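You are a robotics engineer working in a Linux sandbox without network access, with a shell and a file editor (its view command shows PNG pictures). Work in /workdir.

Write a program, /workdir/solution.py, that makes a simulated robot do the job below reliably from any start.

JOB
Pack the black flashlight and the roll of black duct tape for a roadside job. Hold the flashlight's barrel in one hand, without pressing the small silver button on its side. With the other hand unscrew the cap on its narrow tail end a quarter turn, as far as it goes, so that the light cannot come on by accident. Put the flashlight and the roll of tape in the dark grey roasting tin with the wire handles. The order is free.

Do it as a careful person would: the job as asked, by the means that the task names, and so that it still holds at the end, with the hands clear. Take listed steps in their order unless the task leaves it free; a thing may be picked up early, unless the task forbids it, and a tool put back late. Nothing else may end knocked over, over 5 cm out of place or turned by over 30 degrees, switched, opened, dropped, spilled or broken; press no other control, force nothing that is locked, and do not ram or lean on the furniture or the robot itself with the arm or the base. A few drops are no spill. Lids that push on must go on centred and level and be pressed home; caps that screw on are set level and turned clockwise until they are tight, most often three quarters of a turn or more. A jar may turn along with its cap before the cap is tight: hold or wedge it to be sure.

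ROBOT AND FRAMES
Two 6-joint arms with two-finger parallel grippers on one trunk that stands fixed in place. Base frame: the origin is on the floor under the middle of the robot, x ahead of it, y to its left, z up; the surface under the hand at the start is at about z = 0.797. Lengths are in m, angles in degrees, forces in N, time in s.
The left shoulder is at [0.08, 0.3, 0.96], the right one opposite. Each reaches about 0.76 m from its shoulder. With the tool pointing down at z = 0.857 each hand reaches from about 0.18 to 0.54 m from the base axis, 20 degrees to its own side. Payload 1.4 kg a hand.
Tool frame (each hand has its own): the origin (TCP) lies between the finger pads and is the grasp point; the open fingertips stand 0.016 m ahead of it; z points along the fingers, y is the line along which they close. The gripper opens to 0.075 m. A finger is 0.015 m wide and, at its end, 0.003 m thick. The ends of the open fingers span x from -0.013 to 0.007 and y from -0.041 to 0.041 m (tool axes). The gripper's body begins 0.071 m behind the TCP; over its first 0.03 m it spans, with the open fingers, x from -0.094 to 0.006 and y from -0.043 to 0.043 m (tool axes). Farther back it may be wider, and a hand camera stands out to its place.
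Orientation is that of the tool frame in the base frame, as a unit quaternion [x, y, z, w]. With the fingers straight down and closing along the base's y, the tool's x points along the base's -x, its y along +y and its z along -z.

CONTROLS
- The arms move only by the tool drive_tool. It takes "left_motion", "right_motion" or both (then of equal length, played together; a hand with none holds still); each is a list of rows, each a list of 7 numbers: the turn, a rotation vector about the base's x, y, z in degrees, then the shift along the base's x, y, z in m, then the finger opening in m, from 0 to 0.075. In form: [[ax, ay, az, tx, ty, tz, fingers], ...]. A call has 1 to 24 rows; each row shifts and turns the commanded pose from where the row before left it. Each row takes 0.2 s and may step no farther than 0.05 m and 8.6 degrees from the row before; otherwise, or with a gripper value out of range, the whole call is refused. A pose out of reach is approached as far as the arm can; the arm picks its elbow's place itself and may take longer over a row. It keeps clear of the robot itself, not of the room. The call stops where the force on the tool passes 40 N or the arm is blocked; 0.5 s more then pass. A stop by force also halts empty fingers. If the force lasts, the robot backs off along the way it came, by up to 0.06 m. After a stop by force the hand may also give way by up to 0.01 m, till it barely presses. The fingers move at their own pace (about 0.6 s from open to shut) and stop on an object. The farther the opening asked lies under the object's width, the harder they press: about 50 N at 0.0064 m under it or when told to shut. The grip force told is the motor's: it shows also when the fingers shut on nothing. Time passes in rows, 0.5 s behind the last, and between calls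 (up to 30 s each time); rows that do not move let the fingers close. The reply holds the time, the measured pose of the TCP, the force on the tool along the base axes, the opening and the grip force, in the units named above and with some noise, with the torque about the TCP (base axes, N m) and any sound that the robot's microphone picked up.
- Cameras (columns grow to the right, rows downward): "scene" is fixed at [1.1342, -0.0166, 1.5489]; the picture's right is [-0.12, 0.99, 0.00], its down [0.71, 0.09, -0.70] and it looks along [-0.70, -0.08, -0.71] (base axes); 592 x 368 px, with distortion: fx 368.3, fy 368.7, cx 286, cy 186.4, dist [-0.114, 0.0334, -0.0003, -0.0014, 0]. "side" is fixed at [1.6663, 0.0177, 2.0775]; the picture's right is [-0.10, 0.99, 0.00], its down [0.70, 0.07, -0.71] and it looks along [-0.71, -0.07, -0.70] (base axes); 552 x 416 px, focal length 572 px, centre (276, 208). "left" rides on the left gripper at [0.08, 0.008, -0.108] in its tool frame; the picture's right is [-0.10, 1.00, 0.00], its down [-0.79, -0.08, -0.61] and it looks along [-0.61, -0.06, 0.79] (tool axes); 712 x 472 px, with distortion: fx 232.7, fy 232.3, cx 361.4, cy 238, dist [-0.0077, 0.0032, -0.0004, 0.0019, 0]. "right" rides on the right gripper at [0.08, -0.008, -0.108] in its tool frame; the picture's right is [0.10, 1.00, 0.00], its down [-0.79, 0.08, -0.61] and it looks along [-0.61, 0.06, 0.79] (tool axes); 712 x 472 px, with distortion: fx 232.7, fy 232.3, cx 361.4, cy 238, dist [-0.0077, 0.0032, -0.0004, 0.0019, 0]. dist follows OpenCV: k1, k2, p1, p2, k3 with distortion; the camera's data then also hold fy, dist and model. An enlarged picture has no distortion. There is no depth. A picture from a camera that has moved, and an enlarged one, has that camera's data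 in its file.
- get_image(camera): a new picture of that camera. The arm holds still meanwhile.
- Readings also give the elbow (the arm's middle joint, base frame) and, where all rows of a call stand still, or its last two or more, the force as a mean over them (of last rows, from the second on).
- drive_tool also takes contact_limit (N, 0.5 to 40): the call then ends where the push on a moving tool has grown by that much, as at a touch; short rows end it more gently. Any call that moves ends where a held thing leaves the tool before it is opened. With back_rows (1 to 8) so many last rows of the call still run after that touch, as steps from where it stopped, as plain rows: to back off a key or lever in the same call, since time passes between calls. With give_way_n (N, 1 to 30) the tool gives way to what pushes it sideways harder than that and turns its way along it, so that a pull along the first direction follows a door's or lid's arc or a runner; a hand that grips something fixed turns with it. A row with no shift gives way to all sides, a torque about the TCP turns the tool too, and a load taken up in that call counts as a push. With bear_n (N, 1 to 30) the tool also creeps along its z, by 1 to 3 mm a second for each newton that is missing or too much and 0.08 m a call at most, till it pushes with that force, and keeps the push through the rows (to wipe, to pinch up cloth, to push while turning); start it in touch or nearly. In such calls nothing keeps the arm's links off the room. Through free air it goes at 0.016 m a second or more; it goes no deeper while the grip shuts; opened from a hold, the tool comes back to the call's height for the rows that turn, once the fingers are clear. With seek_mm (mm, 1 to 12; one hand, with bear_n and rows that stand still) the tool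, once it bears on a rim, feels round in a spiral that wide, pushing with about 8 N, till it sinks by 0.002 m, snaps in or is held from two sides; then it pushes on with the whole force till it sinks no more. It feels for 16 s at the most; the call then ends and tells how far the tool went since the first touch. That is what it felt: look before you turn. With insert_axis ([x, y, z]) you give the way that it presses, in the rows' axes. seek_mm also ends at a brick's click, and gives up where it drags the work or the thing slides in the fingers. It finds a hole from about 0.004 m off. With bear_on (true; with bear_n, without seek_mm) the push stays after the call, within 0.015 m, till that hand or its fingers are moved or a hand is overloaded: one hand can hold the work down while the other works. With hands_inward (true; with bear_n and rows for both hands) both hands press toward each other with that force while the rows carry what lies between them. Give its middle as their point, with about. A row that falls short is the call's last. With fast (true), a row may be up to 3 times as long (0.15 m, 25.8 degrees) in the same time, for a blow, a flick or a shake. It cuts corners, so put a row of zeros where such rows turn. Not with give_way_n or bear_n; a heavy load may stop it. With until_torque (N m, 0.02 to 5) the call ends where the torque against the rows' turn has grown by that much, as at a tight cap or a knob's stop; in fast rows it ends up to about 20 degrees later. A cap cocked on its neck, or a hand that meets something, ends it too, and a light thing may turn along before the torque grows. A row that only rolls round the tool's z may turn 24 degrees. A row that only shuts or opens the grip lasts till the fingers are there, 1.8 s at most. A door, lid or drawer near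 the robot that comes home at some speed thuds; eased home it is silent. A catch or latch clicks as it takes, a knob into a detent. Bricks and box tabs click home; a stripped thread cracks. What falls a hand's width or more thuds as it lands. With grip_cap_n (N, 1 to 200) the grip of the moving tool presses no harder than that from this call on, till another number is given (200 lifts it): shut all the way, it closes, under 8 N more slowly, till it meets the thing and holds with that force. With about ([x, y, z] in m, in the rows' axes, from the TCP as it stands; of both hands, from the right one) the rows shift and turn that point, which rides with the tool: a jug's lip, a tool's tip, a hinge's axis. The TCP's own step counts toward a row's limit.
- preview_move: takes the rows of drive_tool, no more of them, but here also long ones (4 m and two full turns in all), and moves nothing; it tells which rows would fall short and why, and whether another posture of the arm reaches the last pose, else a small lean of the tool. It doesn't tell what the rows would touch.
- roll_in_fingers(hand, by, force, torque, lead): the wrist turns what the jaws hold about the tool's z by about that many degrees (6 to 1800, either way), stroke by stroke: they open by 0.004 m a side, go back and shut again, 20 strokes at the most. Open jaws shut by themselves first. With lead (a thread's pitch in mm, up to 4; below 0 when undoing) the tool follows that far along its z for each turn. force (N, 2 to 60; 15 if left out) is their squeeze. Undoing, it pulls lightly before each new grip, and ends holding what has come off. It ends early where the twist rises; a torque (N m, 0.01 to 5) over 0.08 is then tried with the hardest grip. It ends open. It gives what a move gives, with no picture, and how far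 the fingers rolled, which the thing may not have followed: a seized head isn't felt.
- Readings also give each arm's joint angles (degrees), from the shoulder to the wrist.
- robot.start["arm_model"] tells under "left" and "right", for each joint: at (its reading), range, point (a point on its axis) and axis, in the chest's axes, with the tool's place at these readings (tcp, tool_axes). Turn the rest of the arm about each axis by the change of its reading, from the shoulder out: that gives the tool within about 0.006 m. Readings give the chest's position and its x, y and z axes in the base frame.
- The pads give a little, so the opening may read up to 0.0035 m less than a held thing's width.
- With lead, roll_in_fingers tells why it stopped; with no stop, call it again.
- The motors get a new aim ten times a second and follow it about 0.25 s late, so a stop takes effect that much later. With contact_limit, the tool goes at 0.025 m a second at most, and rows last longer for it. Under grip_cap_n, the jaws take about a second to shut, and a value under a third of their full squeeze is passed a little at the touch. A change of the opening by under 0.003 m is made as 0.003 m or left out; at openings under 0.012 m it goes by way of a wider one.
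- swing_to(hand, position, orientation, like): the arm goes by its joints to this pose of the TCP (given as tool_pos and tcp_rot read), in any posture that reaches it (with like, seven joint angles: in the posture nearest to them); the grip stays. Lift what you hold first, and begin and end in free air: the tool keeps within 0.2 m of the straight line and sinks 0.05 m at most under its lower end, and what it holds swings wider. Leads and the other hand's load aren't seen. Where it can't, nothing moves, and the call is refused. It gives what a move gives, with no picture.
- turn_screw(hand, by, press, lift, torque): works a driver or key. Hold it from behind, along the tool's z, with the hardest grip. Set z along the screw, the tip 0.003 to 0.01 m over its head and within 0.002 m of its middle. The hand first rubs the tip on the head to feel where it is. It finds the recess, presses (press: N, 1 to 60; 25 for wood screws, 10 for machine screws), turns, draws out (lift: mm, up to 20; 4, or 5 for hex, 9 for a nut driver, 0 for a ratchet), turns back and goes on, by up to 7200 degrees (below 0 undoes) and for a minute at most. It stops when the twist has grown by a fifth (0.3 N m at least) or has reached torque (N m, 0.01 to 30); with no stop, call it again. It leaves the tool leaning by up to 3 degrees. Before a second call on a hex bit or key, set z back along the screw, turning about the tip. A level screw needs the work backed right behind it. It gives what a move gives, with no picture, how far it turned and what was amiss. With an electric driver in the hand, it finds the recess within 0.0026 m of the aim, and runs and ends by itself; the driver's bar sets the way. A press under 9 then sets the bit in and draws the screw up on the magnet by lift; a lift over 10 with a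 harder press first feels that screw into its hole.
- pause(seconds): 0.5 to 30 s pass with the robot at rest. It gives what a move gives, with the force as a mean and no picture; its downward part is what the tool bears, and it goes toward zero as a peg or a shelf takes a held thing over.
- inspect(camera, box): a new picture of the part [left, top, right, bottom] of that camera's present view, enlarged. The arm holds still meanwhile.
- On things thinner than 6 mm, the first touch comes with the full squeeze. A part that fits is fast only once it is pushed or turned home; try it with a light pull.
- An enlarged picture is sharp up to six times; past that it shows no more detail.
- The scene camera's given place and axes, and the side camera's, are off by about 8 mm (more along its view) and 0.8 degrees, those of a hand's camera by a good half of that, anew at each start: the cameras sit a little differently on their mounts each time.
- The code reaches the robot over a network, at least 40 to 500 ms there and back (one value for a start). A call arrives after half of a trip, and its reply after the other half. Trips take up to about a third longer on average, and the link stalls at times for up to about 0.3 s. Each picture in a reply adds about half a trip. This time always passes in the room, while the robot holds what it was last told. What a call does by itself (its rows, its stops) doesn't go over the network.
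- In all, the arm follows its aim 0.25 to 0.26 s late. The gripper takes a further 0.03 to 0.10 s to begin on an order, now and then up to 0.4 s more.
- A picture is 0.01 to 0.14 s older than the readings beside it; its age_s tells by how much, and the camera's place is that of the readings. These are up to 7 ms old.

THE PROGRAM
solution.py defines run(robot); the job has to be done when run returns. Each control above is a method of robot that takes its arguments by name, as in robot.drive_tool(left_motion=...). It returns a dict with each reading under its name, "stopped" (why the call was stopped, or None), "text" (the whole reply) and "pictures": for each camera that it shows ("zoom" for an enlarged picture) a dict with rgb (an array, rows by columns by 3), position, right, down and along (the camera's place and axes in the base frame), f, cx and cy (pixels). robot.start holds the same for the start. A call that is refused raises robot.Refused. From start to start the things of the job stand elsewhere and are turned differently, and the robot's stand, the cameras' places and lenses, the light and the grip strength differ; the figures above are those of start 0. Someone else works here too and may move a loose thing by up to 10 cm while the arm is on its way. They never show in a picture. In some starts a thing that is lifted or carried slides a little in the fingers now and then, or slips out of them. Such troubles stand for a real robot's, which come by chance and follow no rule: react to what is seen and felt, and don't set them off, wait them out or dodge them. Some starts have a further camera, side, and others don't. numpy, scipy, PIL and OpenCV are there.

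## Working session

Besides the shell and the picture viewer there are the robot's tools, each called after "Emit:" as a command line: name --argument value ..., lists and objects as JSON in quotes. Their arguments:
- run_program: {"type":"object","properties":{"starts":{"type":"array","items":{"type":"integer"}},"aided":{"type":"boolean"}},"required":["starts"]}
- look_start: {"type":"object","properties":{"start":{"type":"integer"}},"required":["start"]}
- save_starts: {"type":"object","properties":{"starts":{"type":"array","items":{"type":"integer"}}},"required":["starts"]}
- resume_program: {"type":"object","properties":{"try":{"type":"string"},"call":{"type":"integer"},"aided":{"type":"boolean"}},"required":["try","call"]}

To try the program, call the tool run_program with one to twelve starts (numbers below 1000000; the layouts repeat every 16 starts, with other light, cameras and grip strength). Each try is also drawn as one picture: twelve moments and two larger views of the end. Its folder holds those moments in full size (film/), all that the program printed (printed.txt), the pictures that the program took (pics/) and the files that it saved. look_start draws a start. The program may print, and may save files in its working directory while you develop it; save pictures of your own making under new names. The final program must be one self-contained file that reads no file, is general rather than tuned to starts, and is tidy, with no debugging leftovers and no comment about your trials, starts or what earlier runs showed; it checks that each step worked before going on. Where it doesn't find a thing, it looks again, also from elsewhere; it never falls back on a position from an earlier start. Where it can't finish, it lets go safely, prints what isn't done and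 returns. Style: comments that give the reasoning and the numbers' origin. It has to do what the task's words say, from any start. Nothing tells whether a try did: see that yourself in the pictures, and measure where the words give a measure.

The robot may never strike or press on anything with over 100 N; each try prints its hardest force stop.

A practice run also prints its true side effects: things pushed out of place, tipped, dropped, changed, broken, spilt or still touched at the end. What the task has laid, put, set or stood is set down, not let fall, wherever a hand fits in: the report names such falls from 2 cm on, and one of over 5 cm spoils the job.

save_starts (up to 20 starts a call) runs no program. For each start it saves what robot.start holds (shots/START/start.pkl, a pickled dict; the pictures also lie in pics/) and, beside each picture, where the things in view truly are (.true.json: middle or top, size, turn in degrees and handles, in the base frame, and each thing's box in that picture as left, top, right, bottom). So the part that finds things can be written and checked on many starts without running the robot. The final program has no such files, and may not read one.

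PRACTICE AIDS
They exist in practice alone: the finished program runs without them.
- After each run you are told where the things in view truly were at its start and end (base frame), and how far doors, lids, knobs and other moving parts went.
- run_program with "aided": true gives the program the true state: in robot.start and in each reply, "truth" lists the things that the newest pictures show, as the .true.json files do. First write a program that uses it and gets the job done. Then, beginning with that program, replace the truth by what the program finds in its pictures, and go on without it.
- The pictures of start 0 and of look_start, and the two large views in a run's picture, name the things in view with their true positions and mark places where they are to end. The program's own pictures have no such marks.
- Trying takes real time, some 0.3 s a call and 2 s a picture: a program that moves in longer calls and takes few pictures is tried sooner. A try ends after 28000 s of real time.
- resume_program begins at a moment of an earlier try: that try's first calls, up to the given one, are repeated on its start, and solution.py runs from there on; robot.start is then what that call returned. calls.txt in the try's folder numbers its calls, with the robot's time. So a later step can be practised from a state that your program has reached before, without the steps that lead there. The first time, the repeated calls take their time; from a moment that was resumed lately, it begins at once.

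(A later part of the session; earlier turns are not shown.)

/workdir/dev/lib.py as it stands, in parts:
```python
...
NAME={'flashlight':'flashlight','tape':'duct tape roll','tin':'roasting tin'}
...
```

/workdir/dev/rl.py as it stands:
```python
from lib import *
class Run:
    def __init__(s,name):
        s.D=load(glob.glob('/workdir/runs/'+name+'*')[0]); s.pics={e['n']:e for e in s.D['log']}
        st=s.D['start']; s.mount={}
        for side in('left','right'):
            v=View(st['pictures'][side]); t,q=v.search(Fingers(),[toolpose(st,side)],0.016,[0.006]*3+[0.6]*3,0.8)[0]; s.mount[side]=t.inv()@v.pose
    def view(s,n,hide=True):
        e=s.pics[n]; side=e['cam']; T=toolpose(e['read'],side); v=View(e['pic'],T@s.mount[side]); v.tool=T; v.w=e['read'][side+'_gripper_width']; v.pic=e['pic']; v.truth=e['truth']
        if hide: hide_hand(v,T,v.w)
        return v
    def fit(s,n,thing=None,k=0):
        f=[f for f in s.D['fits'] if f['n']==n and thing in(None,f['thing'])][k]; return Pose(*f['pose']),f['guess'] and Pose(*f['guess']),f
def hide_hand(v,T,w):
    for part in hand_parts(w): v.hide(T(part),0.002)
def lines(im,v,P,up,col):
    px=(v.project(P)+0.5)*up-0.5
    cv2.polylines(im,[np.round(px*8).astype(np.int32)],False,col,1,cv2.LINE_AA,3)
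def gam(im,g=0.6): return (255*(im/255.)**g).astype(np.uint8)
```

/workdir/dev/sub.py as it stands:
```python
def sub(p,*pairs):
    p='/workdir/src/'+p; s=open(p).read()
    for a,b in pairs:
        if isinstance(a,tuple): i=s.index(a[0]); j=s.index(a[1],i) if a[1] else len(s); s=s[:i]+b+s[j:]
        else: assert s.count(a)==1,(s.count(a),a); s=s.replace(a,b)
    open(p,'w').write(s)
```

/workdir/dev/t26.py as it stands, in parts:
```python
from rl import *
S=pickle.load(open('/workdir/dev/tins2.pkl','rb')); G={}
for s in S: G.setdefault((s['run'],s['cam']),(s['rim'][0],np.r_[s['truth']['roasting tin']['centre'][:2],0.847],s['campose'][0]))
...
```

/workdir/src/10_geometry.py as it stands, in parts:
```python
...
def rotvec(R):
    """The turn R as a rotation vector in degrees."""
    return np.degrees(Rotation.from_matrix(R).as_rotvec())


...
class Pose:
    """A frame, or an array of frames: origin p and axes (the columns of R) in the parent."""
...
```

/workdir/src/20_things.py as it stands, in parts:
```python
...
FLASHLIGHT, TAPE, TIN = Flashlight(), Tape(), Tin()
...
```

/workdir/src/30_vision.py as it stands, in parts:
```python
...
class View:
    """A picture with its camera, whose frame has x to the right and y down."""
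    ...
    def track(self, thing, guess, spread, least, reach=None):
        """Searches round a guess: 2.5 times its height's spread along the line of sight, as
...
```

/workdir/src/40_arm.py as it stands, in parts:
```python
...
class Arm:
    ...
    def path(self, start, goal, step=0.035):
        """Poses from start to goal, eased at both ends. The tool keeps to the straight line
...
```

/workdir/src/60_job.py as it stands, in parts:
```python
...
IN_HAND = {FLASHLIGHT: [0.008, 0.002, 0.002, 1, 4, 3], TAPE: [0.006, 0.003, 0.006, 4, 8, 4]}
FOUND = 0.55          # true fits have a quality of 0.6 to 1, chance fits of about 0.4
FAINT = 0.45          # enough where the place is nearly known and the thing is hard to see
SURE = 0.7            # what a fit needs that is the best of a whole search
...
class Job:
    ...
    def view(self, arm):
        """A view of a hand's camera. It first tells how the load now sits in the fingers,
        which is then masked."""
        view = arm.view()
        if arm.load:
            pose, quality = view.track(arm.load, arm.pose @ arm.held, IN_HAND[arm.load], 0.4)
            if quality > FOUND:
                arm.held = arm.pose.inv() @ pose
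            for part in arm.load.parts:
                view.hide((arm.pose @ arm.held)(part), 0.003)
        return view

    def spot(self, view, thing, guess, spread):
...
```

View /workdir/view/a.png

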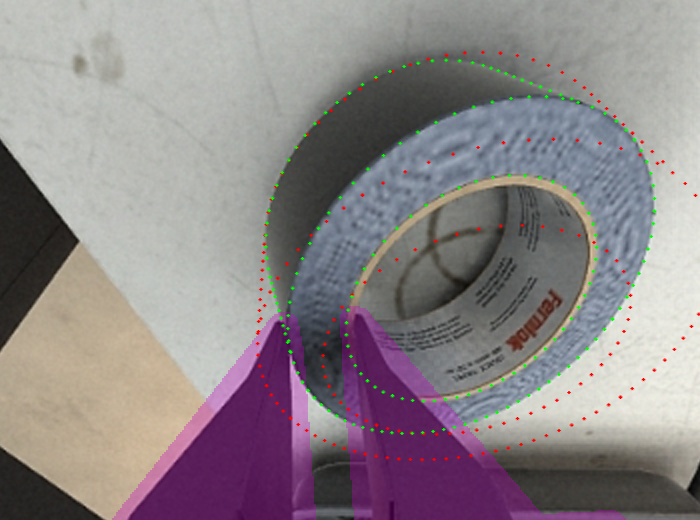

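```bash
cd /workdir; python3 - <<'E'
import sys; sys.path.insert(0,'/workdir/dev')
from sub import sub
sub('60_job.py',('''            pose, quality = view.track(arm.load, arm.pose @ arm.held, IN_HAND[arm.load], 0.4)
            if quality > FOUND:
''','''            pose, quality = view.track(arm.load, arm.pose @ arm.held, IN_HAND[arm.load], 0.4)
            if quality < SURE:
                slid, better = view.track(arm.load, arm.pose @ arm.held, SLID, 0.4)
                if better > max(quality + 0.1, SURE):
                    pose, quality = slid, better
            if quality > FOUND:
'''),
('''FOUND = 0.55 ''','''SLID = [0.02, 0.02, 0.016, 12, 12, 8]             # a load that has slid down to the fingertips
FOUND = 0.55 '''))
E
cat > dev/t29.py <<'E'
from rl import *
n=0;Q=[]
for d in sorted(glob.glob('/workdir/runs/01[78]*')+glob.glob('/workdir/runs/02[01]*')):
    R=Run(d.split('/')[-1])
    for f in R.D['fits']:
        if f['how']=='track' and f['thing']!='tin' and list(f['args'][0]) in list(IN_HAND.values()):
            Q.append(f['q'])
            if f['q']<0.8:
                th={'flashlight':FLASHLIGHT,'tape':TAPE}[f['thing']]
                e=R.pics[f['n']]; v=View(e['pic'],Pose(*f['cam'])); v.shown=np.unpackbits(f['shown'])[:v.shown.size].reshape(v.shown.shape)
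                g=Pose(*f['guess']); p,q=v.track(th,g,SLID,0.4); c=np.array(e['truth'][NAME[th.name]]['centre'])+(0.0245*Z if th is TAPE else 0)
                print(d.split('/')[-1],f['n'],th.name,'q %.2f -> %.2f'%(f['q'],q),'err',((f['pose'][0]-c)*1000).round(),((p.p-c)*1000).round(),rotvec(g.R.T@p.R).round())
print(len(Q),np.percentile(Q,[5,25,50]))
E
cd dev; python3 t29.py
```

```text
017_start1 28 flashlight q 0.77 -> 0.88 err [ 0.  7. -1.] [0. 7. 6.] [ 2. -2. -0.]
017_start1 31 flashlight q 0.77 -> 0.86 err [ 2.  1. -3.] [3. 5. 0.] [ 1. -4. -1.]
017_start1 61 flashlight q 0.71 -> 0.81 err [ 0.  0. -2.] [ 2. 11.  8.] [ -0. -11.   1.]
017_start1 63 flashlight q 0.77 -> 0.88 err [0. 1. 1.] [-1.  1.  5.] [ 0. -3.  1.]
017_start3 190 flashlight q 0.76 -> 0.84 err [-7. -5. 12.] [-12.  -8.  17.] [-0. -1. -4.]
017_start5 31 flashlight q 0.80 -> 0.89 err [-3. -6.  6.] [-3. -5.  8.] [ 0. -0.  0.]
017_start5 36 flashlight q 0.80 -> 0.91 err [-3.  1.  9.] [-3. -1.  7.] [-1.  3.  0.]
017_start5 68 flashlight q 0.80 -> 0.92 err [-3. -1.  8.] [-2. -3.  6.] [-0.  4.  0.]
017_start5 71 flashlight q 0.80 -> 0.92 err [-1. -6.  7.] [-1. -6. 10.] [ 2. -4.  0.]
017_start8 28 flashlight q 0.78 -> 0.90 err [-2.  5.  0.] [-2.  5.  4.] [ 1. -1. -1.]
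017_start8 31 flashlight q 0.79 -> 0.91 err [ 3. -1. -4.] [ 3. -1. -5.] [-1.  3. -1.]
017_start8 65 flashlight q 0.79 -> 0.91 err [ 3. -1. -4.] [ 3. -2. -5.] [-1.  2. -0.]
017_start8 67 flashlight q 0.79 -> 0.89 err [-1.  2.  1.] [-1.  2.  5.] [ 1. -5.  0.]
018_start1 62 flashlight q 0.74 -> 0.78 err [ 0.  0. -2.] [2. 3. 1.] [ 1. -3. -1.]
020_start14 71 flashlight q 0.72 -> 0.79 err [  3. -14.  15.] [  2. -14.  16.] [-1. -1. -1.]
234 [0.7955 0.8903 0.9342]
```

```bash
cd /workdir; cat src/*.py > solution.py; python3 -m py_compile solution.py; cp -r src bak/src_023; cp solution.py bak/final_023.py
```

```text
(no output)
```

Emit:
run_program --starts '[104,105,106,107,108]'

```text
start 104: the program ran to its end; ended at 378 s after 251 calls; force stops 0; side effects: none; picture: runs/023_start104/film.png
truly, at the start (base frame, m): flashlight middle [0.472, 0.238, 0.814], turned 45.0 degrees; lockout tail cap middle [0.416, 0.294, 0.81], turned to -0.0 degrees (shut 0.0, open 90.0); roasting tin middle [0.485, -0.194, 0.822], turned 103.0 degrees; duct tape roll middle [0.728, 0.222, 0.824], turned -87.0 degrees; near second captive bolt middle [0.734, -0.368, 0.842], slid to -0.0 (shut 0.0, open 0.01); near left captive bolt middle [0.742, -0.227, 0.847], slid to -0.0 (shut 0.0, open 0.01); rail bolt middle [0.77, -0.347, 0.853], turned -90.0 degrees; port gasket middle [0.781, -0.288, 0.869], turned -90.0 degrees; steel parts dish middle [0.74, 0.46, 0.818], turned -90.0 degrees; near third captive bolt middle [0.75, -0.47, 0.842], slid to -0.0 (shut 0.0, open 0.01); port gasket middle [0.797, -0.392, 0.869], turned -90.0 degrees; rail bolt middle [0.785, -0.455, 0.853], turned -90.0 degrees; universal joint middle [0.805, -0.172, 0.807],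 turned 57.0 degrees; intake manifold middle [0.823, -0.378, 0.835], turned -90.0 degrees; swivel drive middle [0.814, -0.186, 0.807], turned to 0.0 degrees (shut -10.0, open 115.0); port gasket middle [0.834, -0.238, 0.869], turned -90.0 degrees
truly, at the end (base frame, m): flashlight middle [0.491, -0.141, 0.818], turned 64.0 degrees; lockout tail cap middle [0.418, -0.108, 0.814], turned to 89.9 degrees (shut 0.0, open 90.0); roasting tin middle [0.485, -0.194, 0.822], turned 103.0 degrees; duct tape roll middle [0.507, -0.234, 0.825], turned -164.0 degrees; sponge middle [0.71, 0.68, 0.813]
truly, parts that move: lockout tail cap turns from 0 (shut) to 90 (open) degrees: -0 at the start, -0 to 90 on the way, 89.9 at the end; near second captive bolt slides from 0 (shut) to 10 (open) mm: -0 at the start, -0 to -0 on the way, -0 at the end; near left captive bolt slides from 0 (shut) to 10 (open) mm: -0 at the start, -0 to -0 on the way, -0 at the end; near third captive bolt slides from 0 (shut) to 10 (open) mm: -0 at the start, -0 to -0 on the way, -0 at the end; swivel drive turns from -10 (shut) to 115 (open) degrees: 0 at the start, 0 to 0 on the way, 0 at the end; flashlight button slides from 0 (shut) to 2 (open) mm: -0 at the start, -0 to -0 on the way, -0 at the end; pliers handle turns from 0 (shut) to 22 (open) degrees: -0 at the start, -0 to -0 on the way, -0 at the end; far left captive bolt slides from 0 (shut) to 10 (open) mm: -0 at the start, -0 to -0 on the way, -0 at the end
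The cap is at its stop, and the flashlight and the tape are in the tin.

start 105: the program ran to its end; ended at 610 s after 342 calls; force stops 0; side effects: none; picture: runs/023_start105/film.png
truly, at the start (base frame, m): flashlight middle [0.522, 0.188, 0.814], turned 45.0 degrees; lockout tail cap middle [0.466, 0.244, 0.81], turned to 0.0 degrees (shut 0.0, open 90.0); roasting tin middle [0.524, -0.213, 0.822], turned -175.0 degrees; duct tape roll middle [0.782, 0.193, 0.824], turned 97.0 degrees; flashlight button middle [0.535, 0.175, 0.831], slid to -0.0 (shut 0.0, open 0.002); near left captive bolt middle [0.792, -0.277, 0.847], slid to -0.0 (shut 0.0, open 0.01); near second captive bolt middle [0.784, -0.418, 0.842], slid to -0.0 (shut 0.0, open 0.01); steel parts dish middle [0.79, 0.41, 0.818], turned -90.0 degrees; port gasket middle [0.831, -0.338, 0.869], turned -90.0 degrees
truly, at the end (base frame, m): flashlight middle [0.478, -0.226, 0.818], turned -137.0 degrees; lockout tail cap middle [0.422, -0.168, 0.814], turned to 90.0 degrees (shut 0.0, open 90.0); roasting tin middle [0.524, -0.213, 0.822], turned -175.0 degrees; duct tape roll middle [0.591, -0.189, 0.825], turned 107.0 degrees
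truly, parts that move: lockout tail cap turns from 0 (shut) to 90 (open) degrees: 0 at the start, 0 to 90 on the way, 90 at the end; flashlight button slides from 0 (shut) to 2 (open) mm: -0 at the start, -0 to -0 on the way, -0 at the end; near left captive bolt slides from 0 (shut) to 10 (open) mm: -0 at the start, -0 to -0 on the way, -0 at the end; near second captive bolt slides from 0 (shut) to 10 (open) mm: -0 at the start, -0 to -0 on the way, -0 at the end; pliers handle turns from 0 (shut) to 22 (open) degrees: -0 at the start, -0 to -0 on the way, -0 at the end; swivel drive turns from -10 (shut) to 115 (open) degrees: 0 at the start, 0 to 0 on the way, 0 at the end; far left captive bolt slides from 0 (shut) to 10 (open) mm: -0 at the start, -0 to -0 on the way, -0 at the end
Setback (unscrew the cap): the flashlight slipped out of the fingers.
Setback (unscrew the cap): the flashlight slipped out of the fingers.
Setback (put the tape in the tin): the tape slipped out of the fingers.
The cap is at its stop, and the flashlight and the tape are in the tin.

start 106: the program ran to its end; ended at 380 s after 237 calls; force stops 0; side effects: none; picture: runs/023_start106/film.png
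truly, at the start (base frame, m): flashlight middle [0.522, 0.188, 0.814], turned 45.0 degrees; lockout tail cap middle [0.466, 0.244, 0.81], turned to 0.0 degrees (shut 0.0, open 90.0); roasting tin middle [0.469, -0.183, 0.822], turned 85.0 degrees; duct tape roll middle [0.728, 0.177, 0.824], turned 100.0 degrees; flashlight button middle [0.535, 0.175, 0.831], slid to -0.0 (shut 0.0, open 0.002); near left captive bolt middle [0.792, -0.277, 0.847], slid to -0.0 (shut 0.0, open 0.01); near second captive bolt middle [0.784, -0.418, 0.842], slid to -0.0 (shut 0.0, open 0.01); steel parts dish middle [0.79, 0.41, 0.818], turned -90.0 degrees; port gasket middle [0.831, -0.338, 0.869], turned -90.0 degrees
truly, at the end (base frame, m): flashlight middle [0.482, -0.141, 0.818], turned 46.0 degrees; lockout tail cap middle [0.424, -0.085, 0.814], turned to 89.9 degrees (shut 0.0, open 90.0); roasting tin middle [0.469, -0.183, 0.822], turned 85.0 degrees; duct tape roll middle [0.444, -0.25, 0.825], turned 22.0 degrees
truly, parts that move: lockout tail cap turns from 0 (shut) to 90 (open) degrees: 0 at the start, 0 to 90 on the way, 89.9 at the end; flashlight button slides from 0 (shut) to 2 (open) mm: -0 at the start, -0 to -0 on the way, -0 at the end; near left captive bolt slides from 0 (shut) to 10 (open) mm: -0 at the start, -0 to -0 on the way, -0 at the end; near second captive bolt slides from 0 (shut) to 10 (open) mm: -0 at the start, -0 to -0 on the way, -0 at the end; pliers handle turns from 0 (shut) to 22 (open) degrees: -0 at the start, -0 to -0 on the way, -0 at the end; swivel drive turns from -10 (shut) to 115 (open) degrees: 0 at the start, 0 to 0 on the way, 0 at the end; far left captive bolt slides from 0 (shut) to 10 (open) mm: -0 at the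 start, -0 to -0 on the way, -0 at the end
The cap is at its stop, and the flashlight and the tape are in the tin.

start 107: the program ran to its end; ended at 442 s after 272 calls; force stops 0; side effects: none; picture: runs/023_start107/film.png
truly, at the start (base frame, m): flashlight middle [0.522, 0.188, 0.814], turned 45.0 degrees; lockout tail cap middle [0.466, 0.244, 0.81], turned to -0.0 degrees (shut 0.0, open 90.0); roasting tin middle [0.532, -0.149, 0.822], turned 85.0 degrees; duct tape roll middle [0.777, 0.175, 0.824], turned 74.0 degrees; flashlight button middle [0.535, 0.175, 0.831], slid to -0.0 (shut 0.0, open 0.002); near left captive bolt middle [0.792, -0.277, 0.847], slid to -0.0 (shut 0.0, open 0.01); near second captive bolt middle [0.784, -0.418, 0.842], slid to -0.0 (shut 0.0, open 0.01); steel parts dish middle [0.79, 0.41, 0.818], turned -90.0 degrees; rail bolt middle [0.82, -0.397, 0.853], turned -90.0 degrees; port gasket middle [0.831, -0.338, 0.869], turned -90.0 degrees
truly, at the end (base frame, m): flashlight middle [0.545, -0.1, 0.818], turned 45.0 degrees; lockout tail cap middle [0.489, -0.044, 0.814], turned to 90.0 degrees (shut 0.0, open 90.0); roasting tin middle [0.532, -0.149, 0.822], turned 85.0 degrees; duct tape roll middle [0.515, -0.202, 0.825], turned 170.0 degrees
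truly, parts that move: lockout tail cap turns from 0 (shut) to 90 (open) degrees: -0 at the start, -0 to 90 on the way, 90 at the end; flashlight button slides from 0 (shut) to 2 (open) mm: -0 at the start, -0 to -0 on the way, -0 at the end; near left captive bolt slides from 0 (shut) to 10 (open) mm: -0 at the start, -0 to -0 on the way, -0 at the end; near second captive bolt slides from 0 (shut) to 10 (open) mm: -0 at the start, -0 to -0 on the way, -0 at the end; pliers handle turns from 0 (shut) to 22 (open) degrees: -0 at the start, -0 to -0 on the way, -0 at the end; swivel drive turns from -10 (shut) to 115 (open) degrees: 0 at the start, 0 to 0 on the way, 0 at the end; far left captive bolt slides from 0 (shut) to 10 (open) mm: -0 at the start, -0 to -0 on the way, -0 at the end
The cap is at its stop, and the flashlight and the tape are in the tin.

start 108: the program ran to its end; ended at 3677 s after 1296 calls; force stops 0; side effects: flashlight on the floor; picture: runs/023_start108/film.png
truly, at the start (base frame, m): flashlight middle [0.522, 0.238, 0.814], turned 45.0 degrees; lockout tail cap middle [0.466, 0.294, 0.81], turned to -0.0 degrees (shut 0.0, open 90.0); roasting tin middle [0.521, -0.101, 0.822], turned -179.0 degrees; duct tape roll middle [0.72, 0.15, 0.824], turned -90.0 degrees; near second captive bolt middle [0.784, -0.368, 0.842], slid to -0.0 (shut 0.0, open 0.01); near left captive bolt middle [0.792, -0.227, 0.847], slid to -0.0 (shut 0.0, open 0.01); rail bolt middle [0.82, -0.347, 0.853], turned -90.0 degrees; steel parts dish middle [0.79, 0.46, 0.818], turned -90.0 degrees; port gasket middle [0.831, -0.288, 0.869], turned -90.0 degrees
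truly, at the end (base frame, m): flashlight middle [0.682, -0.032, 0.017], turned -52.0 degrees; lockout tail cap middle [0.618, -0.081, 0.013], turned to -0.0 degrees (shut 0.0, open 90.0); roasting tin middle [0.521, -0.101, 0.822], turned -179.0 degrees; duct tape roll middle [0.462, -0.11, 0.825], turned -111.0 degrees
truly, parts that move: lockout tail cap turns from 0 (shut) to 90 (open) degrees: -0 at the start, -0 to -0 on the way, -0 at the end; near second captive bolt slides from 0 (shut) to 10 (open) mm: -0 at the start, -0 to -0 on the way, -0 at the end; near left captive bolt slides from 0 (shut) to 10 (open) mm: -0 at the start, -0 to -0 on the way, -0 at the end; flashlight button slides from 0 (shut) to 2 (open) mm: -0 at the start, -0 to -0 on the way, -0 at the end; pliers handle turns from 0 (shut) to 22 (open) degrees: -0 at the start, -0 to -0 on the way, -0 at the end; swivel drive turns from -10 (shut) to 115 (open) degrees: 0 at the start, 0 to 0 on the way, 0 at the end; far left captive bolt slides from 0 (shut) to 10 (open) mm: -0 at the start, -0 to -0 on the way, -0 at the end; near third captive bolt slides from 0 (shut) to 10 (open) mm: -0 at the start, -0 to -0 on the way, -0 at the end
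Setback (unscrew the cap): the flashlight slipped out of the fingers.
Setback (unscrew the cap): the flashlight is nowhere to be seen.
Setback (unscrew the cap): no hand can take the flashlight where it has to go.
Setback (unscrew the cap): no hand can take the flashlight where it has to go.
Setback (unscrew the cap): the flashlight is nowhere to be seen.
Setback (unscrew the cap): the flashlight is nowhere to be seen.
Setback (unscrew the cap): the flashlight is nowhere to be seen.
Setback (unscrew the cap): the flashlight is nowhere to be seen.
Setback (put the flashlight in the tin): the flashlight is nowhere to be seen.
Setback (put the flashlight in the tin): the flashlight is nowhere to be seen.
Setback (put the flashlight in the tin): no hand can take the flashlight where it has to go.
Setback (put the flashlight in the tin): the flashlight is nowhere to be seen.
Setback (put the flashlight in the tin): the flashlight is nowhere to be seen.
Setback (put the flashlight in the tin): the flashlight is nowhere to be seen.
Setback (put the flashlight in the tin): the flashlight is nowhere to be seen.
Setback (put the flashlight in the tin): the flashlight is nowhere to be seen.
Not done: unscrew the cap; put the flashlight in the tin.
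```

```bash
cd /workdir; ls runs | tail -8; ls runs/023_start108 runs/023_start108/film; wc -l src/*.py; head -c 2500 runs/023_start108/printed.txt
```

```text
022_start101
022_start102
022_start103
023_start104
023_start105
023_start106
023_start107
023_start108
runs/023_start108:
calls.txt
film
film.png
pics
printed.txt
solution.py

runs/023_start108/film:
00_0s.png
01_94s.png
02_248s.png
03_486s.png
04_876s.png
05_1209s.png
06_1462s.png
07_1877s.png
08_2436s.png
09_2890s.png
10_3292s.png
11_3677s.png
   13 src/00_head.py
  157 src/10_geometry.py
  287 src/20_things.py
  197 src/30_vision.py
  171 src/40_arm.py
  201 src/50_table.py
  544 src/60_job.py
 1570 total
Setback (unscrew the cap): the flashlight slipped out of the fingers.
Setback (unscrew the cap): the flashlight is nowhere to be seen.
Setback (unscrew the cap): no hand can take the flashlight where it has to go.
Setback (unscrew the cap): no hand can take the flashlight where it has to go.
Setback (unscrew the cap): the flashlight is nowhere to be seen.
Setback (unscrew the cap): the flashlight is nowhere to be seen.
Setback (unscrew the cap): the flashlight is nowhere to be seen.
Setback (unscrew the cap): the flashlight is nowhere to be seen.
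Setback (put the flashlight in the tin): the flashlight is nowhere to be seen.
Setback (put the flashlight in the tin): the flashlight is nowhere to be seen.
Setback (put the flashlight in the tin): no hand can take the flashlight where it has to go.
Setback (put the flashlight in the tin): the flashlight is nowhere to be seen.
Setback (put the flashlight in the tin): the flashlight is nowhere to be seen.
Setback (put the flashlight in the tin): the flashlight is nowhere to be seen.
Setback (put the flashlight in the tin): the flashlight is nowhere to be seen.
Setback (put the flashlight in the tin): the flashlight is nowhere to be seen.
Not done: unscrew the cap; put the flashlight in the tin.
```

```bash
cd /workdir; cat src/60_job.py
```

```text
# ----------------------------------------------------------------- the job

# How far a thing may lie from where it is expected (m along, degrees about its own axes).
ANYWHERE = [0.05, 0.05, 0.006, 0.5, 0.5, 20]      # in a fixed camera
GAUGED = [0.05, 0.05, 0.002, 0.7, 0.7, 20]        # the tin, once its height there is known
UNGAUGED = [0.05, 0.05, 0.016, 0.7, 0.7, 20]      # before that
ROUGHLY = [0.05, 0.05, 0.012, 3, 3, 20]           # in a hand's camera, at the first look
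CLOSELY = [0.01, 0.01, 0.008, 2.5, 2.5, 5]        # after a short move of that hand
STRETCHED = [0.03, 0.03, 0.018, 4, 4, 5]          # the same at full reach, where the arm errs most
CARRIED = [0.02, 0.02, 0.012, 3, 3, 4]            # a load in a fixed camera
IN_TIN = [0.015, 0.015, 0.002, 1, 1.5, 8]         # against the tin in the same picture
LEANING = [0.03, 0.03, 0.012, 8, 10, 10]          # after a fall
IN_HAND = {FLASHLIGHT: [0.008, 0.002, 0.002, 1, 4, 3], TAPE: [0.006, 0.003, 0.006, 4, 8, 4]}
SLID = [0.02, 0.02, 0.016, 12, 12, 8]             # a load that has slid down to the fingertips
FOUND = 0.55          # true fits have a quality of 0.6 to 1, chance fits of about 0.4
FAINT = 0.45          # enough where the place is nearly known and the thing is hard to see
SURE = 0.7            # what a fit needs that is the best of a whole search
CLEAR = 0.85          # so good that nothing else need be tried


def moved_from(pose):
    """How far places lie outside the 0.1 m by which someone may have moved a thing."""
    return lambda places: norm((places - pose.p)[:, :2]) - 0.11


class Job:
    """The work of both hands, and how far it has got."""

    def __init__(self, robot):
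        self.link = Link(robot)
        self.fallen = {}        # what has left a hand unasked, and where that hand was
        self.arms = [Arm(self.link, side, self.fallen) for side in ("left", "right")]
        self.left, self.right = self.arms
        self.table = Table(self.arms)
        self.pictures = robot.start["pictures"]
        self.fixed = {camera: View(self.pictures[camera])
                      for camera in ("scene", "side") if camera in self.pictures}
        self.gauged = set()     # the fixed cameras whose place has been corrected by the tin
        self.at_cap = False     # the right hand stands round the cap
        self.rolled = 0.0       # how far it has turned the cap
        self.unscrewed = False

    # ---- seeing

    def prepare(self):
        """Calibrates the cameras and finds the things."""
        unsure = [arm for arm in self.arms if not arm.calibrate(self.pictures[arm.side])]
        views = [arm.view(self.pictures[arm.side]) for arm in self.arms]
        for arm in self.arms:
            self.park(arm)
        for arm in unsure:
            arm.calibrate(self.link.picture(arm.side, (250, 175, 470, 321)))    # round the tips
        self.search_fixed("scene", self.missing())
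        # A fixed camera sees everything shifted alike, by up to 0.04 m. The hands' first
        # pictures are better, so what they show of the same things tells that shift.
        shifts = []
        for view, (thing, pose) in itertools.product(views, self.table.poses.items()):
            if norm(pose.p - view.pose.p) < 0.36:
                seen, quality = view.track(thing, pose, [0.05, 0.05, 0.016, 3, 3, 10], 0.7)
                if thing is TIN and quality > FOUND:
                    seen, quality = view.rim(seen, seen.p[2], STRETCHED)
                if quality > (FOUND if thing is TIN else 0.65):
                    shifts.append((seen.p - pose.p) * [1, 1, 0])
        if shifts:
            shift = np.median(shifts, axis=0)
            self.fixed["scene"].pose = self.fixed["scene"].pose.shifted(shift)
            for thing, pose in list(self.table.poses.items()):
                self.table.note(thing, pose.shifted(shift))
        if TIN in self.table.poses:
            list(self.tin_views())          # gauges the fixed cameras while nothing hides the tin

    def missing(self):
        """The things that are neither held nor known to lie anywhere."""
        return [thing for thing in (TIN, FLASHLIGHT, TAPE) if thing in self.table.doubted
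                and all(arm.load is not thing for arm in self.arms)]

    def sight(self, camera, box=None):
        """A new view of any camera; with a box, that part enlarged."""
        picture = self.link.picture(camera, box)
        if camera in self.fixed:
            return View(picture, self.fixed[camera].pose)
        return getattr(self, camera).view(picture)

    def locate(self, camera, view, thing, spread):
        """Searches a view for a thing that lies flat, then for one that leans on the tin.
        From afar the mat's dark border or a tool may look like the flashlight, so each match
        has to hold in an enlarged picture. Gives the pose, or None."""
        searches = [(spread, None, False)]
        if thing is not TIN and thing in self.table.doubted and TIN in self.table.poses:
            searches.append((LEANING, lambda places: self.table.from_tin(places) - 0.06, True))
        best, tried = (SURE, None), []
        for spread, among, leaning in searches:
            for guess, quality in view.find(thing, spread, 0.7, among, leaning)[:8]:
                if quality > 0.4 and all(apart(guess, other) > 0.03 for other in tried):
                    tried.append(guess)
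                    close = self.sight(camera, view.frame(thing, guess, 0.04))
                    pose, quality = close.track(thing, guess, spread, 0.8)
                    if thing is TIN and quality > 0.4:
                        pose, quality = close.rim(pose, TIN.laid(pose).p[2], np.fmax(spread, UNGAUGED))
                    if quality > (FOUND if thing is TIN else CLEAR):
                        return pose
                    best = max(best, (quality, pose), key=lambda fit: fit[0])
        return best[1]

    def search_fixed(self, camera, things):
        """Looks over the whole table with a fixed camera, with the hands out of its way."""
        for arm in self.arms:
            self.park(arm)
        view = self.sight(camera)
        for thing in things:
            if pose := self.locate(camera, view, thing, ANYWHERE):
                self.table.note(thing, pose)

    def search_by_hand(self, place, things):
        """Looks round from above a place, with the nearer hand that is free."""
        arm = min(self.arms, key=lambda arm: norm(place - arm.kin.base) + bool(arm.load))
        place = np.array([np.clip(place[0], 0.42, 0.52), place[1], TABLE + 0.16])
        self.travel(arm, Pose(place, tool_axes(heading(place - arm.kin.base) / 2, 8)))
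        view = self.view(arm)
        for thing in things:
            if pose := self.locate(arm.side, view, thing, ROUGHLY):
                self.table.note(thing, pose)

    def survey(self, hands_first):
        """Looks for what is missing, from one place after another: with the fixed cameras,
        then from above where it was lost, from above the tin and along the table."""
        places = [self.fallen[thing] for thing in self.missing() if thing in self.fallen]
        places += [self.table.poses[TIN].p] if TIN in self.table.poses else []
        places += list(box([0.5], (0.1, -0.1, 0.33, -0.33), [TABLE]))
        fixed = [partial(self.search_fixed, camera) for camera in self.fixed]
        hands = [partial(self.search_by_hand, place) for place in places]
        for search in hands + fixed if hands_first and TIN not in self.missing() else fixed + hands:
            if self.missing():
                search(self.missing())

    def view(self, arm):
        """A view of a hand's camera. It first tells how the load now sits in the fingers,
        which is then masked."""
        view = arm.view()
        if arm.load:
            pose, quality = view.track(arm.load, arm.pose @ arm.held, IN_HAND[arm.load], 0.4)
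            if quality < SURE:
                slid, better = view.track(arm.load, arm.pose @ arm.held, SLID, 0.4)
                if better > max(quality + 0.1, SURE):
                    pose, quality = slid, better
            if quality > FOUND:
                arm.held = arm.pose.inv() @ pose
            for part in arm.load.parts:
                view.hide((arm.pose @ arm.held)(part), 0.003)
        return view

    def spot(self, view, thing, guess, spread):
        """A thing's pose at the guess, or where it has been moved to. None if it isn't there."""
        pose, quality = view.track(thing, guess, spread, 0.45)
        if quality < 0.8:
            other, better = view.find(thing, np.fmax(spread, ANYWHERE), 0.55, moved_from(guess))[0]
            if better > max(quality + 0.1, SURE):
                return other
        return pose if quality > FOUND else None

    def look(self, arm, thing, guess, spread):
        """Finds a thing with the hand's camera and notes where it lies."""
        pose = self.spot(self.view(arm), thing, guess, spread)
        if pose is None:
            self.table.forget(thing)
            raise Trouble("the %s hand's camera does not show the %s" % (arm.side, thing.name))
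        self.table.note(thing, pose)
        return pose

    def tin_views(self):
        """Yields an enlarged view from each fixed camera that shows the tin, with the tin's
        pose in it. The first such view gauges a camera: it is moved to where it sees the tin
        in its known place, and from then on the tin's height in its pictures is certain."""
        for camera, whole in self.fixed.items():
            known = self.table.poses[TIN]
            view = self.sight(camera, whole.frame(TIN, known, 0.08))
            for arm in self.arms:
                view.hide(arm.pose(arm.points()), 0.005)
            spread = GAUGED if camera in self.gauged else UNGAUGED
            moved, _ = view.find(TIN, ANYWHERE, 0.55, moved_from(known))[0]
            fits = [view.rim(guess, known.p[2], spread) for guess in (known, moved) if guess]
            tin, quality = max(fits, key=lambda fit: fit[1])
            view.shown[:] = 1
            if quality > (FAINT if camera in self.gauged else FOUND):
                if camera not in self.gauged:
                    self.gauged.add(camera)
                    whole.pose = view.pose = view.pose.shifted(known.p - tin.p)
                    tin = Pose(known.p, tin.R)
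                self.table.note(TIN, tin)
                yield view, alike(tin, known)

    def look_in_tin(self):
        """With the hands clear, finds how the packed things lie. One that doesn't show in the
        tin (it is black on dark grey, and may lie behind the wall) is sought all over the table;
        if it is nowhere else, it is taken to lie as it was laid."""
        for arm in self.arms:
            self.park(arm)
        unseen = dict(self.table.packed)
        for view, tin in self.tin_views():
            for thing, inside in list(unseen.items()):
                pose, quality = view.track(thing, tin @ inside, IN_TIN, 0.7, 0.022)
                if quality > FAINT:
                    self.table.note(thing, self.table.poses[TIN] @ tin.inv() @ pose)
                    del unseen[thing]
            if not unseen:
                return
        self.search_fixed("scene", [TIN, *unseen])

    # ---- moving

    def travel(self, arm, goal):
        """Up, across and down. The other arm is out of the way unless it holds something."""
        for other in self.arms:
            if other is not arm and not other.load:
                self.park(other)
        self.cross(arm, goal)

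    def cross(self, arm, goal):
        """A load stays low where nothing is in its way. The tin and the tape are 0.05 m high."""
        for height in (0.04, 0.085) if arm.load else (0.1,):
            stops = [arm.leaned(arm.raised(pose, height)) for pose in (arm.pose, goal)]
            swept = stack(arm.path(*stops))(arm.points())
            if height > 0.05 or self.table.clearance(swept, arm.load).min() > 0.03:
                break
        for stop in stops + [goal]:
            arm.move(stop)

    def park(self, arm):
        """With a load the hand stays low and over the table."""
        goal = arm.aside
        if arm.load:
            goal = Pose([0.48, 1.3 * arm.kin.base[1], TABLE + 0.12], tool_axes(0, 10))
        if apart(arm.pose, goal) > 0.04:
            self.cross(arm, goal)

    # ---- picking up and laying down

    def pick(self, arm, thing, tool):
        """Takes a thing with the tool at about this pose, unless it turns out to lie elsewhere."""
        seen = self.table.poses[thing]
        grip = seen.inv() @ tool
        flat = thing.flat(seen)
        up = Z if flat else seen.R[:, 2]
        self.travel(arm, tool.shifted(0.09 * up))
        arm.fingers(thing.opening)
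        for spread, height in ((ROUGHLY if flat else LEANING, 0.045), (CLOSELY, 0.014), (CLOSELY, 0.0)):
            expected, seen = seen, self.look(arm, thing, seen, spread)
            if apart(thing.laid(seen) @ grip, thing.laid(expected) @ grip) > 0.03:
                return
            goal = seen @ grip
            if height > 0.03:
                arm.move(goal.shifted(height * up), 0.015)
                arm.settle(goal.shifted(height * up), 0.003)
            else:
                # The flashlight is taken with the tips on the table: that is the deepest grip.
                arm.sink(goal, 0.012 if thing is FLASHLIGHT and flat and not height else -height, up)
        if dot(arm.pose.p - goal.p, up) > 0.011:
            raise Trouble("something keeps the fingers from reaching round the %s" % thing.name)
        arm.fingers(0.0)
        if not thing.widths[0] < arm.width < thing.widths[1]:
            self.table.forget(thing)
            raise Trouble("the fingers did not close on the %s" % thing.name)
        held = arm.pose.inv() @ seen
        # Closing has centred it between the fingers.
        arm.load, arm.held = thing, held.shifted(-Y * held(grip.p)[1])
        self.table.forget(thing)
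        arm.move(arm.raised(arm.pose, 0.04), 0.015)
        self.view(arm)

    def hover(self, arm, spots, height):
        """Carries the load to this height over the best of these spots; gives that spot."""
        tools, scores = self.table.placings(arm, arm.load, spots, stack([arm.held.inv()]))
        if scores.max() <= 0:
            raise Trouble("there is no place for the %s" % arm.load.name)
        tool = tools[:, 0][np.argmax(scores[:, 0] * (1 - 0.3 * norm(tools.p[:, 0] - arm.pose.p)))]
        self.travel(arm, tool.shifted(height * Z))
        return tool @ arm.held

    def lay(self, arm, spots=None):
        """Sets the load down on the table, and looks where it has come to lie."""
        thing = arm.load
        target = self.hover(arm, spots or self.table.table_spots(thing), 0.045)
        self.view(arm)
        self.set_down(arm, target @ arm.held.inv())
        self.look(arm, thing, self.table.poses[thing], ROUGHLY)

    def lay_in_tin(self, arm):
        """Aims from high up, and again just over the rim: the arm's error changes on the way."""
        thing, table = arm.load, self.table
        for _ in range(3):
            tin = table.poses[TIN]
            inside = tin.inv() @ self.hover(arm, table.tin_spots(thing), 0.085)
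            goal = self.aim(arm, inside)
            if apart(tin, table.poses[TIN]) < 0.02:
                break
        arm.move(goal.shifted(0.06 * Z), 0.015, passes=1)
        arm.settle(goal.shifted(0.06 * Z), 0.003)
        self.set_down(arm, self.aim(arm, inside))
        table.note(thing, table.poses[TIN] @ inside)
        self.look_in_tin()

    def aim(self, arm, inside):
        """The tool's pose that brings the load to this pose in the tin's frame. The arm's
        readings are too far off for that, so load and tin are found in the same picture. Each
        camera is good to about 5 mm. The hand's own is trusted most if it shows the rim well;
        what agrees with the most trusted one is averaged."""
        hand, load, found = self.view(arm), arm.pose @ arm.held, []
        for view, tin in self.tin_views():
            seen, quality = view.track(arm.load, tin @ self.table.poses[TIN].inv() @ load, CARRIED, 0.8)
            if quality > FOUND:
                found.append(tin.inv() @ seen)
        tin, quality = hand.track(TIN, self.table.poses[TIN], STRETCHED, 0.45)
        if quality > FOUND:
            tin, quality = hand.rim(tin, tin.p[2], STRETCHED)
            if quality > FAINT:
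                found.insert(0 if quality > FOUND else len(found), tin.inv() @ load)
        if not found:
            raise Trouble("no camera shows the %s over the tin" % arm.load.name)
        found = stack(pose for pose in found if norm(pose.p - found[0].p) < 0.012)
        now = Pose(found.p.mean(axis=0), Rotation.from_matrix(found.R).mean().as_matrix())
        axes = self.table.poses[TIN].R
        return Pose(load.p + axes @ (inside.p - now.p),
                    axes @ inside.R @ now.R.T @ axes.T @ load.R) @ arm.held.inv()

    def set_down(self, arm, goal):
        """Lowers the load until it rests, opens just enough and lifts the hand away."""
        arm.settle(Pose([*goal.p[:2], arm.pose.p[2] - 0.005], goal.R), 0.003)
        if not arm.sink(goal, 0.03) or arm.pose.p[2] > goal.p[2] + 0.018:
            raise Trouble("the %s did not come to rest where it should" % arm.load.name)
        self.table.note(arm.load, arm.pose @ arm.held)
        arm.load = None
        arm.fingers(arm.width + 0.016)
        arm.move(arm.pose.shifted(0.09 * Z), 0.02)

    def haul(self):
        """The roll of tape lies too far off for a grip. The shut fingers reach into its hole
        and draw it nearer, in short steps, with a look after each."""
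        tape = self.table.poses[TAPE]
        arm = min(self.arms, key=lambda arm: norm(tape.p - arm.kin.base))
        self.travel(arm, in_hole(arm, tape).shifted(0.1 * Z - 0.05 * unit(tape.p - arm.kin.base)))
        arm.fingers(0.0)
        tape = self.look(arm, TAPE, tape, STRETCHED)
        goal = self.table.haul_goal(arm)
        lag = 0.0
        for _ in range(24):
            hook, tip = in_hole(arm, tape), tape.inv()(arm.pose(TIP))
            miss, way, before = hook.p - arm.pose.p, (goal - tape.p) * [1, 1, 0], arm.pose.p[2]
            if tip[2] < -0.003 and norm(tip[:2]) < Tape.HOLE:
                if norm(way) < 0.015:
                    break
                tape = tape.shifted(unit(way) * min(0.04, norm(way)))
                hook = in_hole(arm, tape)
                # The fingers ride on the rim. Over 15 mm of lag there would tip the roll.
                hook = hook.shifted(Z * max(0.0, lag + before - hook.p[2] - 0.015))
                arm.move(hook, 0.012, passes=1)
                lag = max(0.0, lag + arm.pose.p[2] - hook.p[2])
            else:
                # Come down by stages: at this reach the arm's error changes by the centimetre.
                close = norm(miss) < 0.035 and norm(miss[:2]) < 0.012
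                height = 0.0 if close else max(0.025, -miss[2] - 0.03)
                arm.move(hook.shifted(height * Z), 0.015, passes=1)
            tape = self.look(arm, TAPE, tape, STRETCHED)
        else:
            raise Trouble("the tape does not follow the fingers")
        arm.move(arm.pose.shifted(0.012 * level(heading(tape.p - arm.pose.p))), 0.015, passes=1)
        arm.move(arm.pose.shifted(0.07 * Z), 0.02)

    def fetch(self, thing, serves):
        """Gets a thing into a hand, in a grip that serves what is to follow. Gives that arm."""
        for arm in self.arms:
            if arm.load not in (None, thing):
                self.lay(arm)
        for _ in range(10):
            score, arm, tool, relay = self.table.route(thing, serves)
            if tool and thing is TAPE and score < 0.3 and self.table.poses[TAPE].p[0] > 0.57:
                self.haul()
            elif score <= 0:
                raise Trouble("no hand can take the %s where it has to go" % thing.name)
            elif tool:
                self.pick(arm, thing, tool)
            elif relay:
                self.lay(arm, relay)
            else:
                return arm
        raise Trouble("no good grip on the %s was got" % thing.name)

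    # ---- the steps

    def unscrew(self):
        """The left hand holds the barrel, and the right one turns the cap to its stop."""
        holder, turner = self.left, self.right
        self.fetch(FLASHLIGHT, lambda arm, grips: frees_cap(grips) - 2.0 * (arm is turner))
        station, score = self.table.station(holder, turner)
        if score <= 0:
            raise Trouble("there is no place where both hands reach the flashlight")
        self.travel(holder, station)
        holder.settle(station, 0.004)
        self.view(holder)
        seen = holder.pose @ holder.held
        turner.fingers(0.05)
        self.cross(turner, seen @ on_cap(STROKE[1], 0.11))
        self.at_cap = True
        turner.move(seen @ on_cap(STROKE[1], 0.075), 0.015)
        # The two arms' readings may disagree by 0.03 m, so the first look is a wide one.
        seen = turner.view().track(Tail(), seen, [0.02, 0.02, 0.018, 1, 2, 2], 0.8)[0] or seen
        for back in (0.05, 0.025, 0.0):
            seen = self.find_cap(seen)
            turner.move(seen @ on_cap(STROKE[1], back), 0.015)
            turner.settle(seen @ on_cap(STROKE[1], back), 0.003)
        for _ in range(4):
            seen = self.find_cap(seen)
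            turner.move(seen @ on_cap(STROKE[0]), passes=1)
            turner.settle(seen @ on_cap(STROKE[0]))
            self.unscrewed = self.twist()
            if self.unscrewed:
                break
        else:
            raise Trouble("the cap's stop was not felt")
        self.leave_cap()
        self.park(turner)
        self.view(holder)

    def find_cap(self, guess):
        """The held flashlight's pose, as the right hand's camera shows it."""
        view = self.right.view()
        for part in hand_parts(self.left.width):
            view.hide((guess @ self.left.held.inv())(part), 0.002)
        seen, quality = view.track(FLASHLIGHT, guess, [0.008, 0.008, 0.005, 2, 3, 3], 0.45)
        if quality < FOUND or apart(seen @ on_cap(0), guess @ on_cap(0)) > 0.03:
            raise Trouble("the right hand's camera does not show the cap")
        return seen

    def twist(self):
        """One stroke on the cap. True if the cap has come to its stop.

        This cap backs off clockwise, seen from the tail; the other way it sits on its seat.
        With 0.55 of the holding hand's squeeze, the fingers slide on the cap at some 0.25 N m,
        before anything is forced or the barrel rolls. The cap runs at under 0.05 N m."""
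        turner = self.right
        turner.fingers(0.0, 0.55 * self.link.reading["left_finger_force"])
        if not 0.021 < turner.width < 0.028:
            raise Trouble("the fingers did not close on the cap")
        rest, felt = STROKE[1] - STROKE[0], False
        while rest > 5 and not felt:
            angle, stopped = turner.roll(rest, until_torque=0.12)
            rest = rest - max(angle, 5) if stopped else 0
            self.rolled += angle
            felt = stopped and self.rolled > 85
        if felt:
            turner.roll(8)          # the arm gives way by 2 degrees after a stop
        turner.fingers(0.05)
        return felt

    def leave_cap(self):
        """The right hand opens and backs off along the flashlight's axis."""
        self.at_cap = False
        self.right.fingers(0.05)
        self.right.move(self.right.pose @ Pose(-0.07 * Z), 0.02)

    def pack(self, thing):
        """Puts a thing in the tin."""
        def serves(thing, arm, grips):
            return self.table.placings(arm, thing, self.table.tin_spots(thing), grips)[1].max(axis=0)

        for other in set(self.table.packed) - {thing}:
            if self.table.tin_spots(thing)[1].max() < 0.2:      # it lies where it leaves no room
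                self.lay_in_tin(self.fetch(other, partial(serves, other)))
        self.lay_in_tin(self.fetch(thing, partial(serves, thing)))
        if thing not in self.table.packed:
            raise Trouble("the %s is not in the tin" % thing.name)

    # ---- the whole

    def undone(self):
        """The steps still to take: what they are for, the thing they need, and how they go."""
        todo = [] if self.unscrewed else [("unscrew the cap", FLASHLIGHT, self.unscrew)]
        return todo + [("put the %s in the tin" % thing.name, thing, partial(self.pack, thing))
                       for thing in (FLASHLIGHT, TAPE) if thing not in self.table.packed]

    def attempt(self, name, action, *arguments):
        """Runs an action and tells whether it worked."""
        try:
            action(*arguments)
            return True
        except (Trouble, self.link.robot.Refused) as trouble:
            print("Setback (%s): %s." % (name, trouble))
            return False

    def recover(self):
        """Frees the hands of all but their loads. Whatever lies on the table may have moved."""
        if self.at_cap:
            self.leave_cap()
        for arm in self.arms:
            self.attempt("hold on", arm.check_load)
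            if not arm.load and arm.opening == 0 and arm.width > 0.002:
                arm.fingers(min(OPEN, arm.width + 0.016))
        self.table.doubted |= set(self.table.poses) - set(self.table.packed)

    def step(self, thing, action, hands_first):
        """Runs a step once the things it needs have been seen."""
        self.survey(hands_first)
        for other in self.missing():
            if other in (thing, TIN):
                raise Trouble("the %s is nowhere to be seen" % other.name)
        action()

    def work(self):
        """Takes the steps in turn. After a setback it looks anew and tries again; a step
        that has failed eight times is left."""
        tries = Counter()
        while todo := [step for step in self.undone() if tries[step[0]] < 8]:
            name, thing, action = todo[0]
            tries[name] += 1
            if not self.attempt(name, self.step, thing, action, tries[name] % 3 == 0):
                self.attempt("free the hands", self.recover)

    def put_down(self, arm):
        """The last resort: lowers the load right where it is until it rests, and lets go."""
        arm.sink(arm.raised(arm.pose.shifted(-Z), 0.0), 0.03)
        arm.load = None
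        arm.fingers(min(OPEN, arm.width + 0.016))

    def finish(self):
        """Leaves the hands empty and clear, and tells how the job stands."""
        for arm in self.arms:
            if arm.load:
                self.attempt("let go", self.lay, arm)
            if arm.load:
                self.attempt("let go", self.put_down, arm)
            self.attempt("clear the hands", self.park, arm)
        names = [name for name, _, _ in self.undone()]
        print("Not done: %s." % "; ".join(names) if names else
              "The cap is at its stop, and the flashlight and the tape are in the tin.")


def run(robot):
    job = Job(robot)
    try:
        job.attempt("look round", job.prepare)
        job.work()
    finally:
        job.finish()
```

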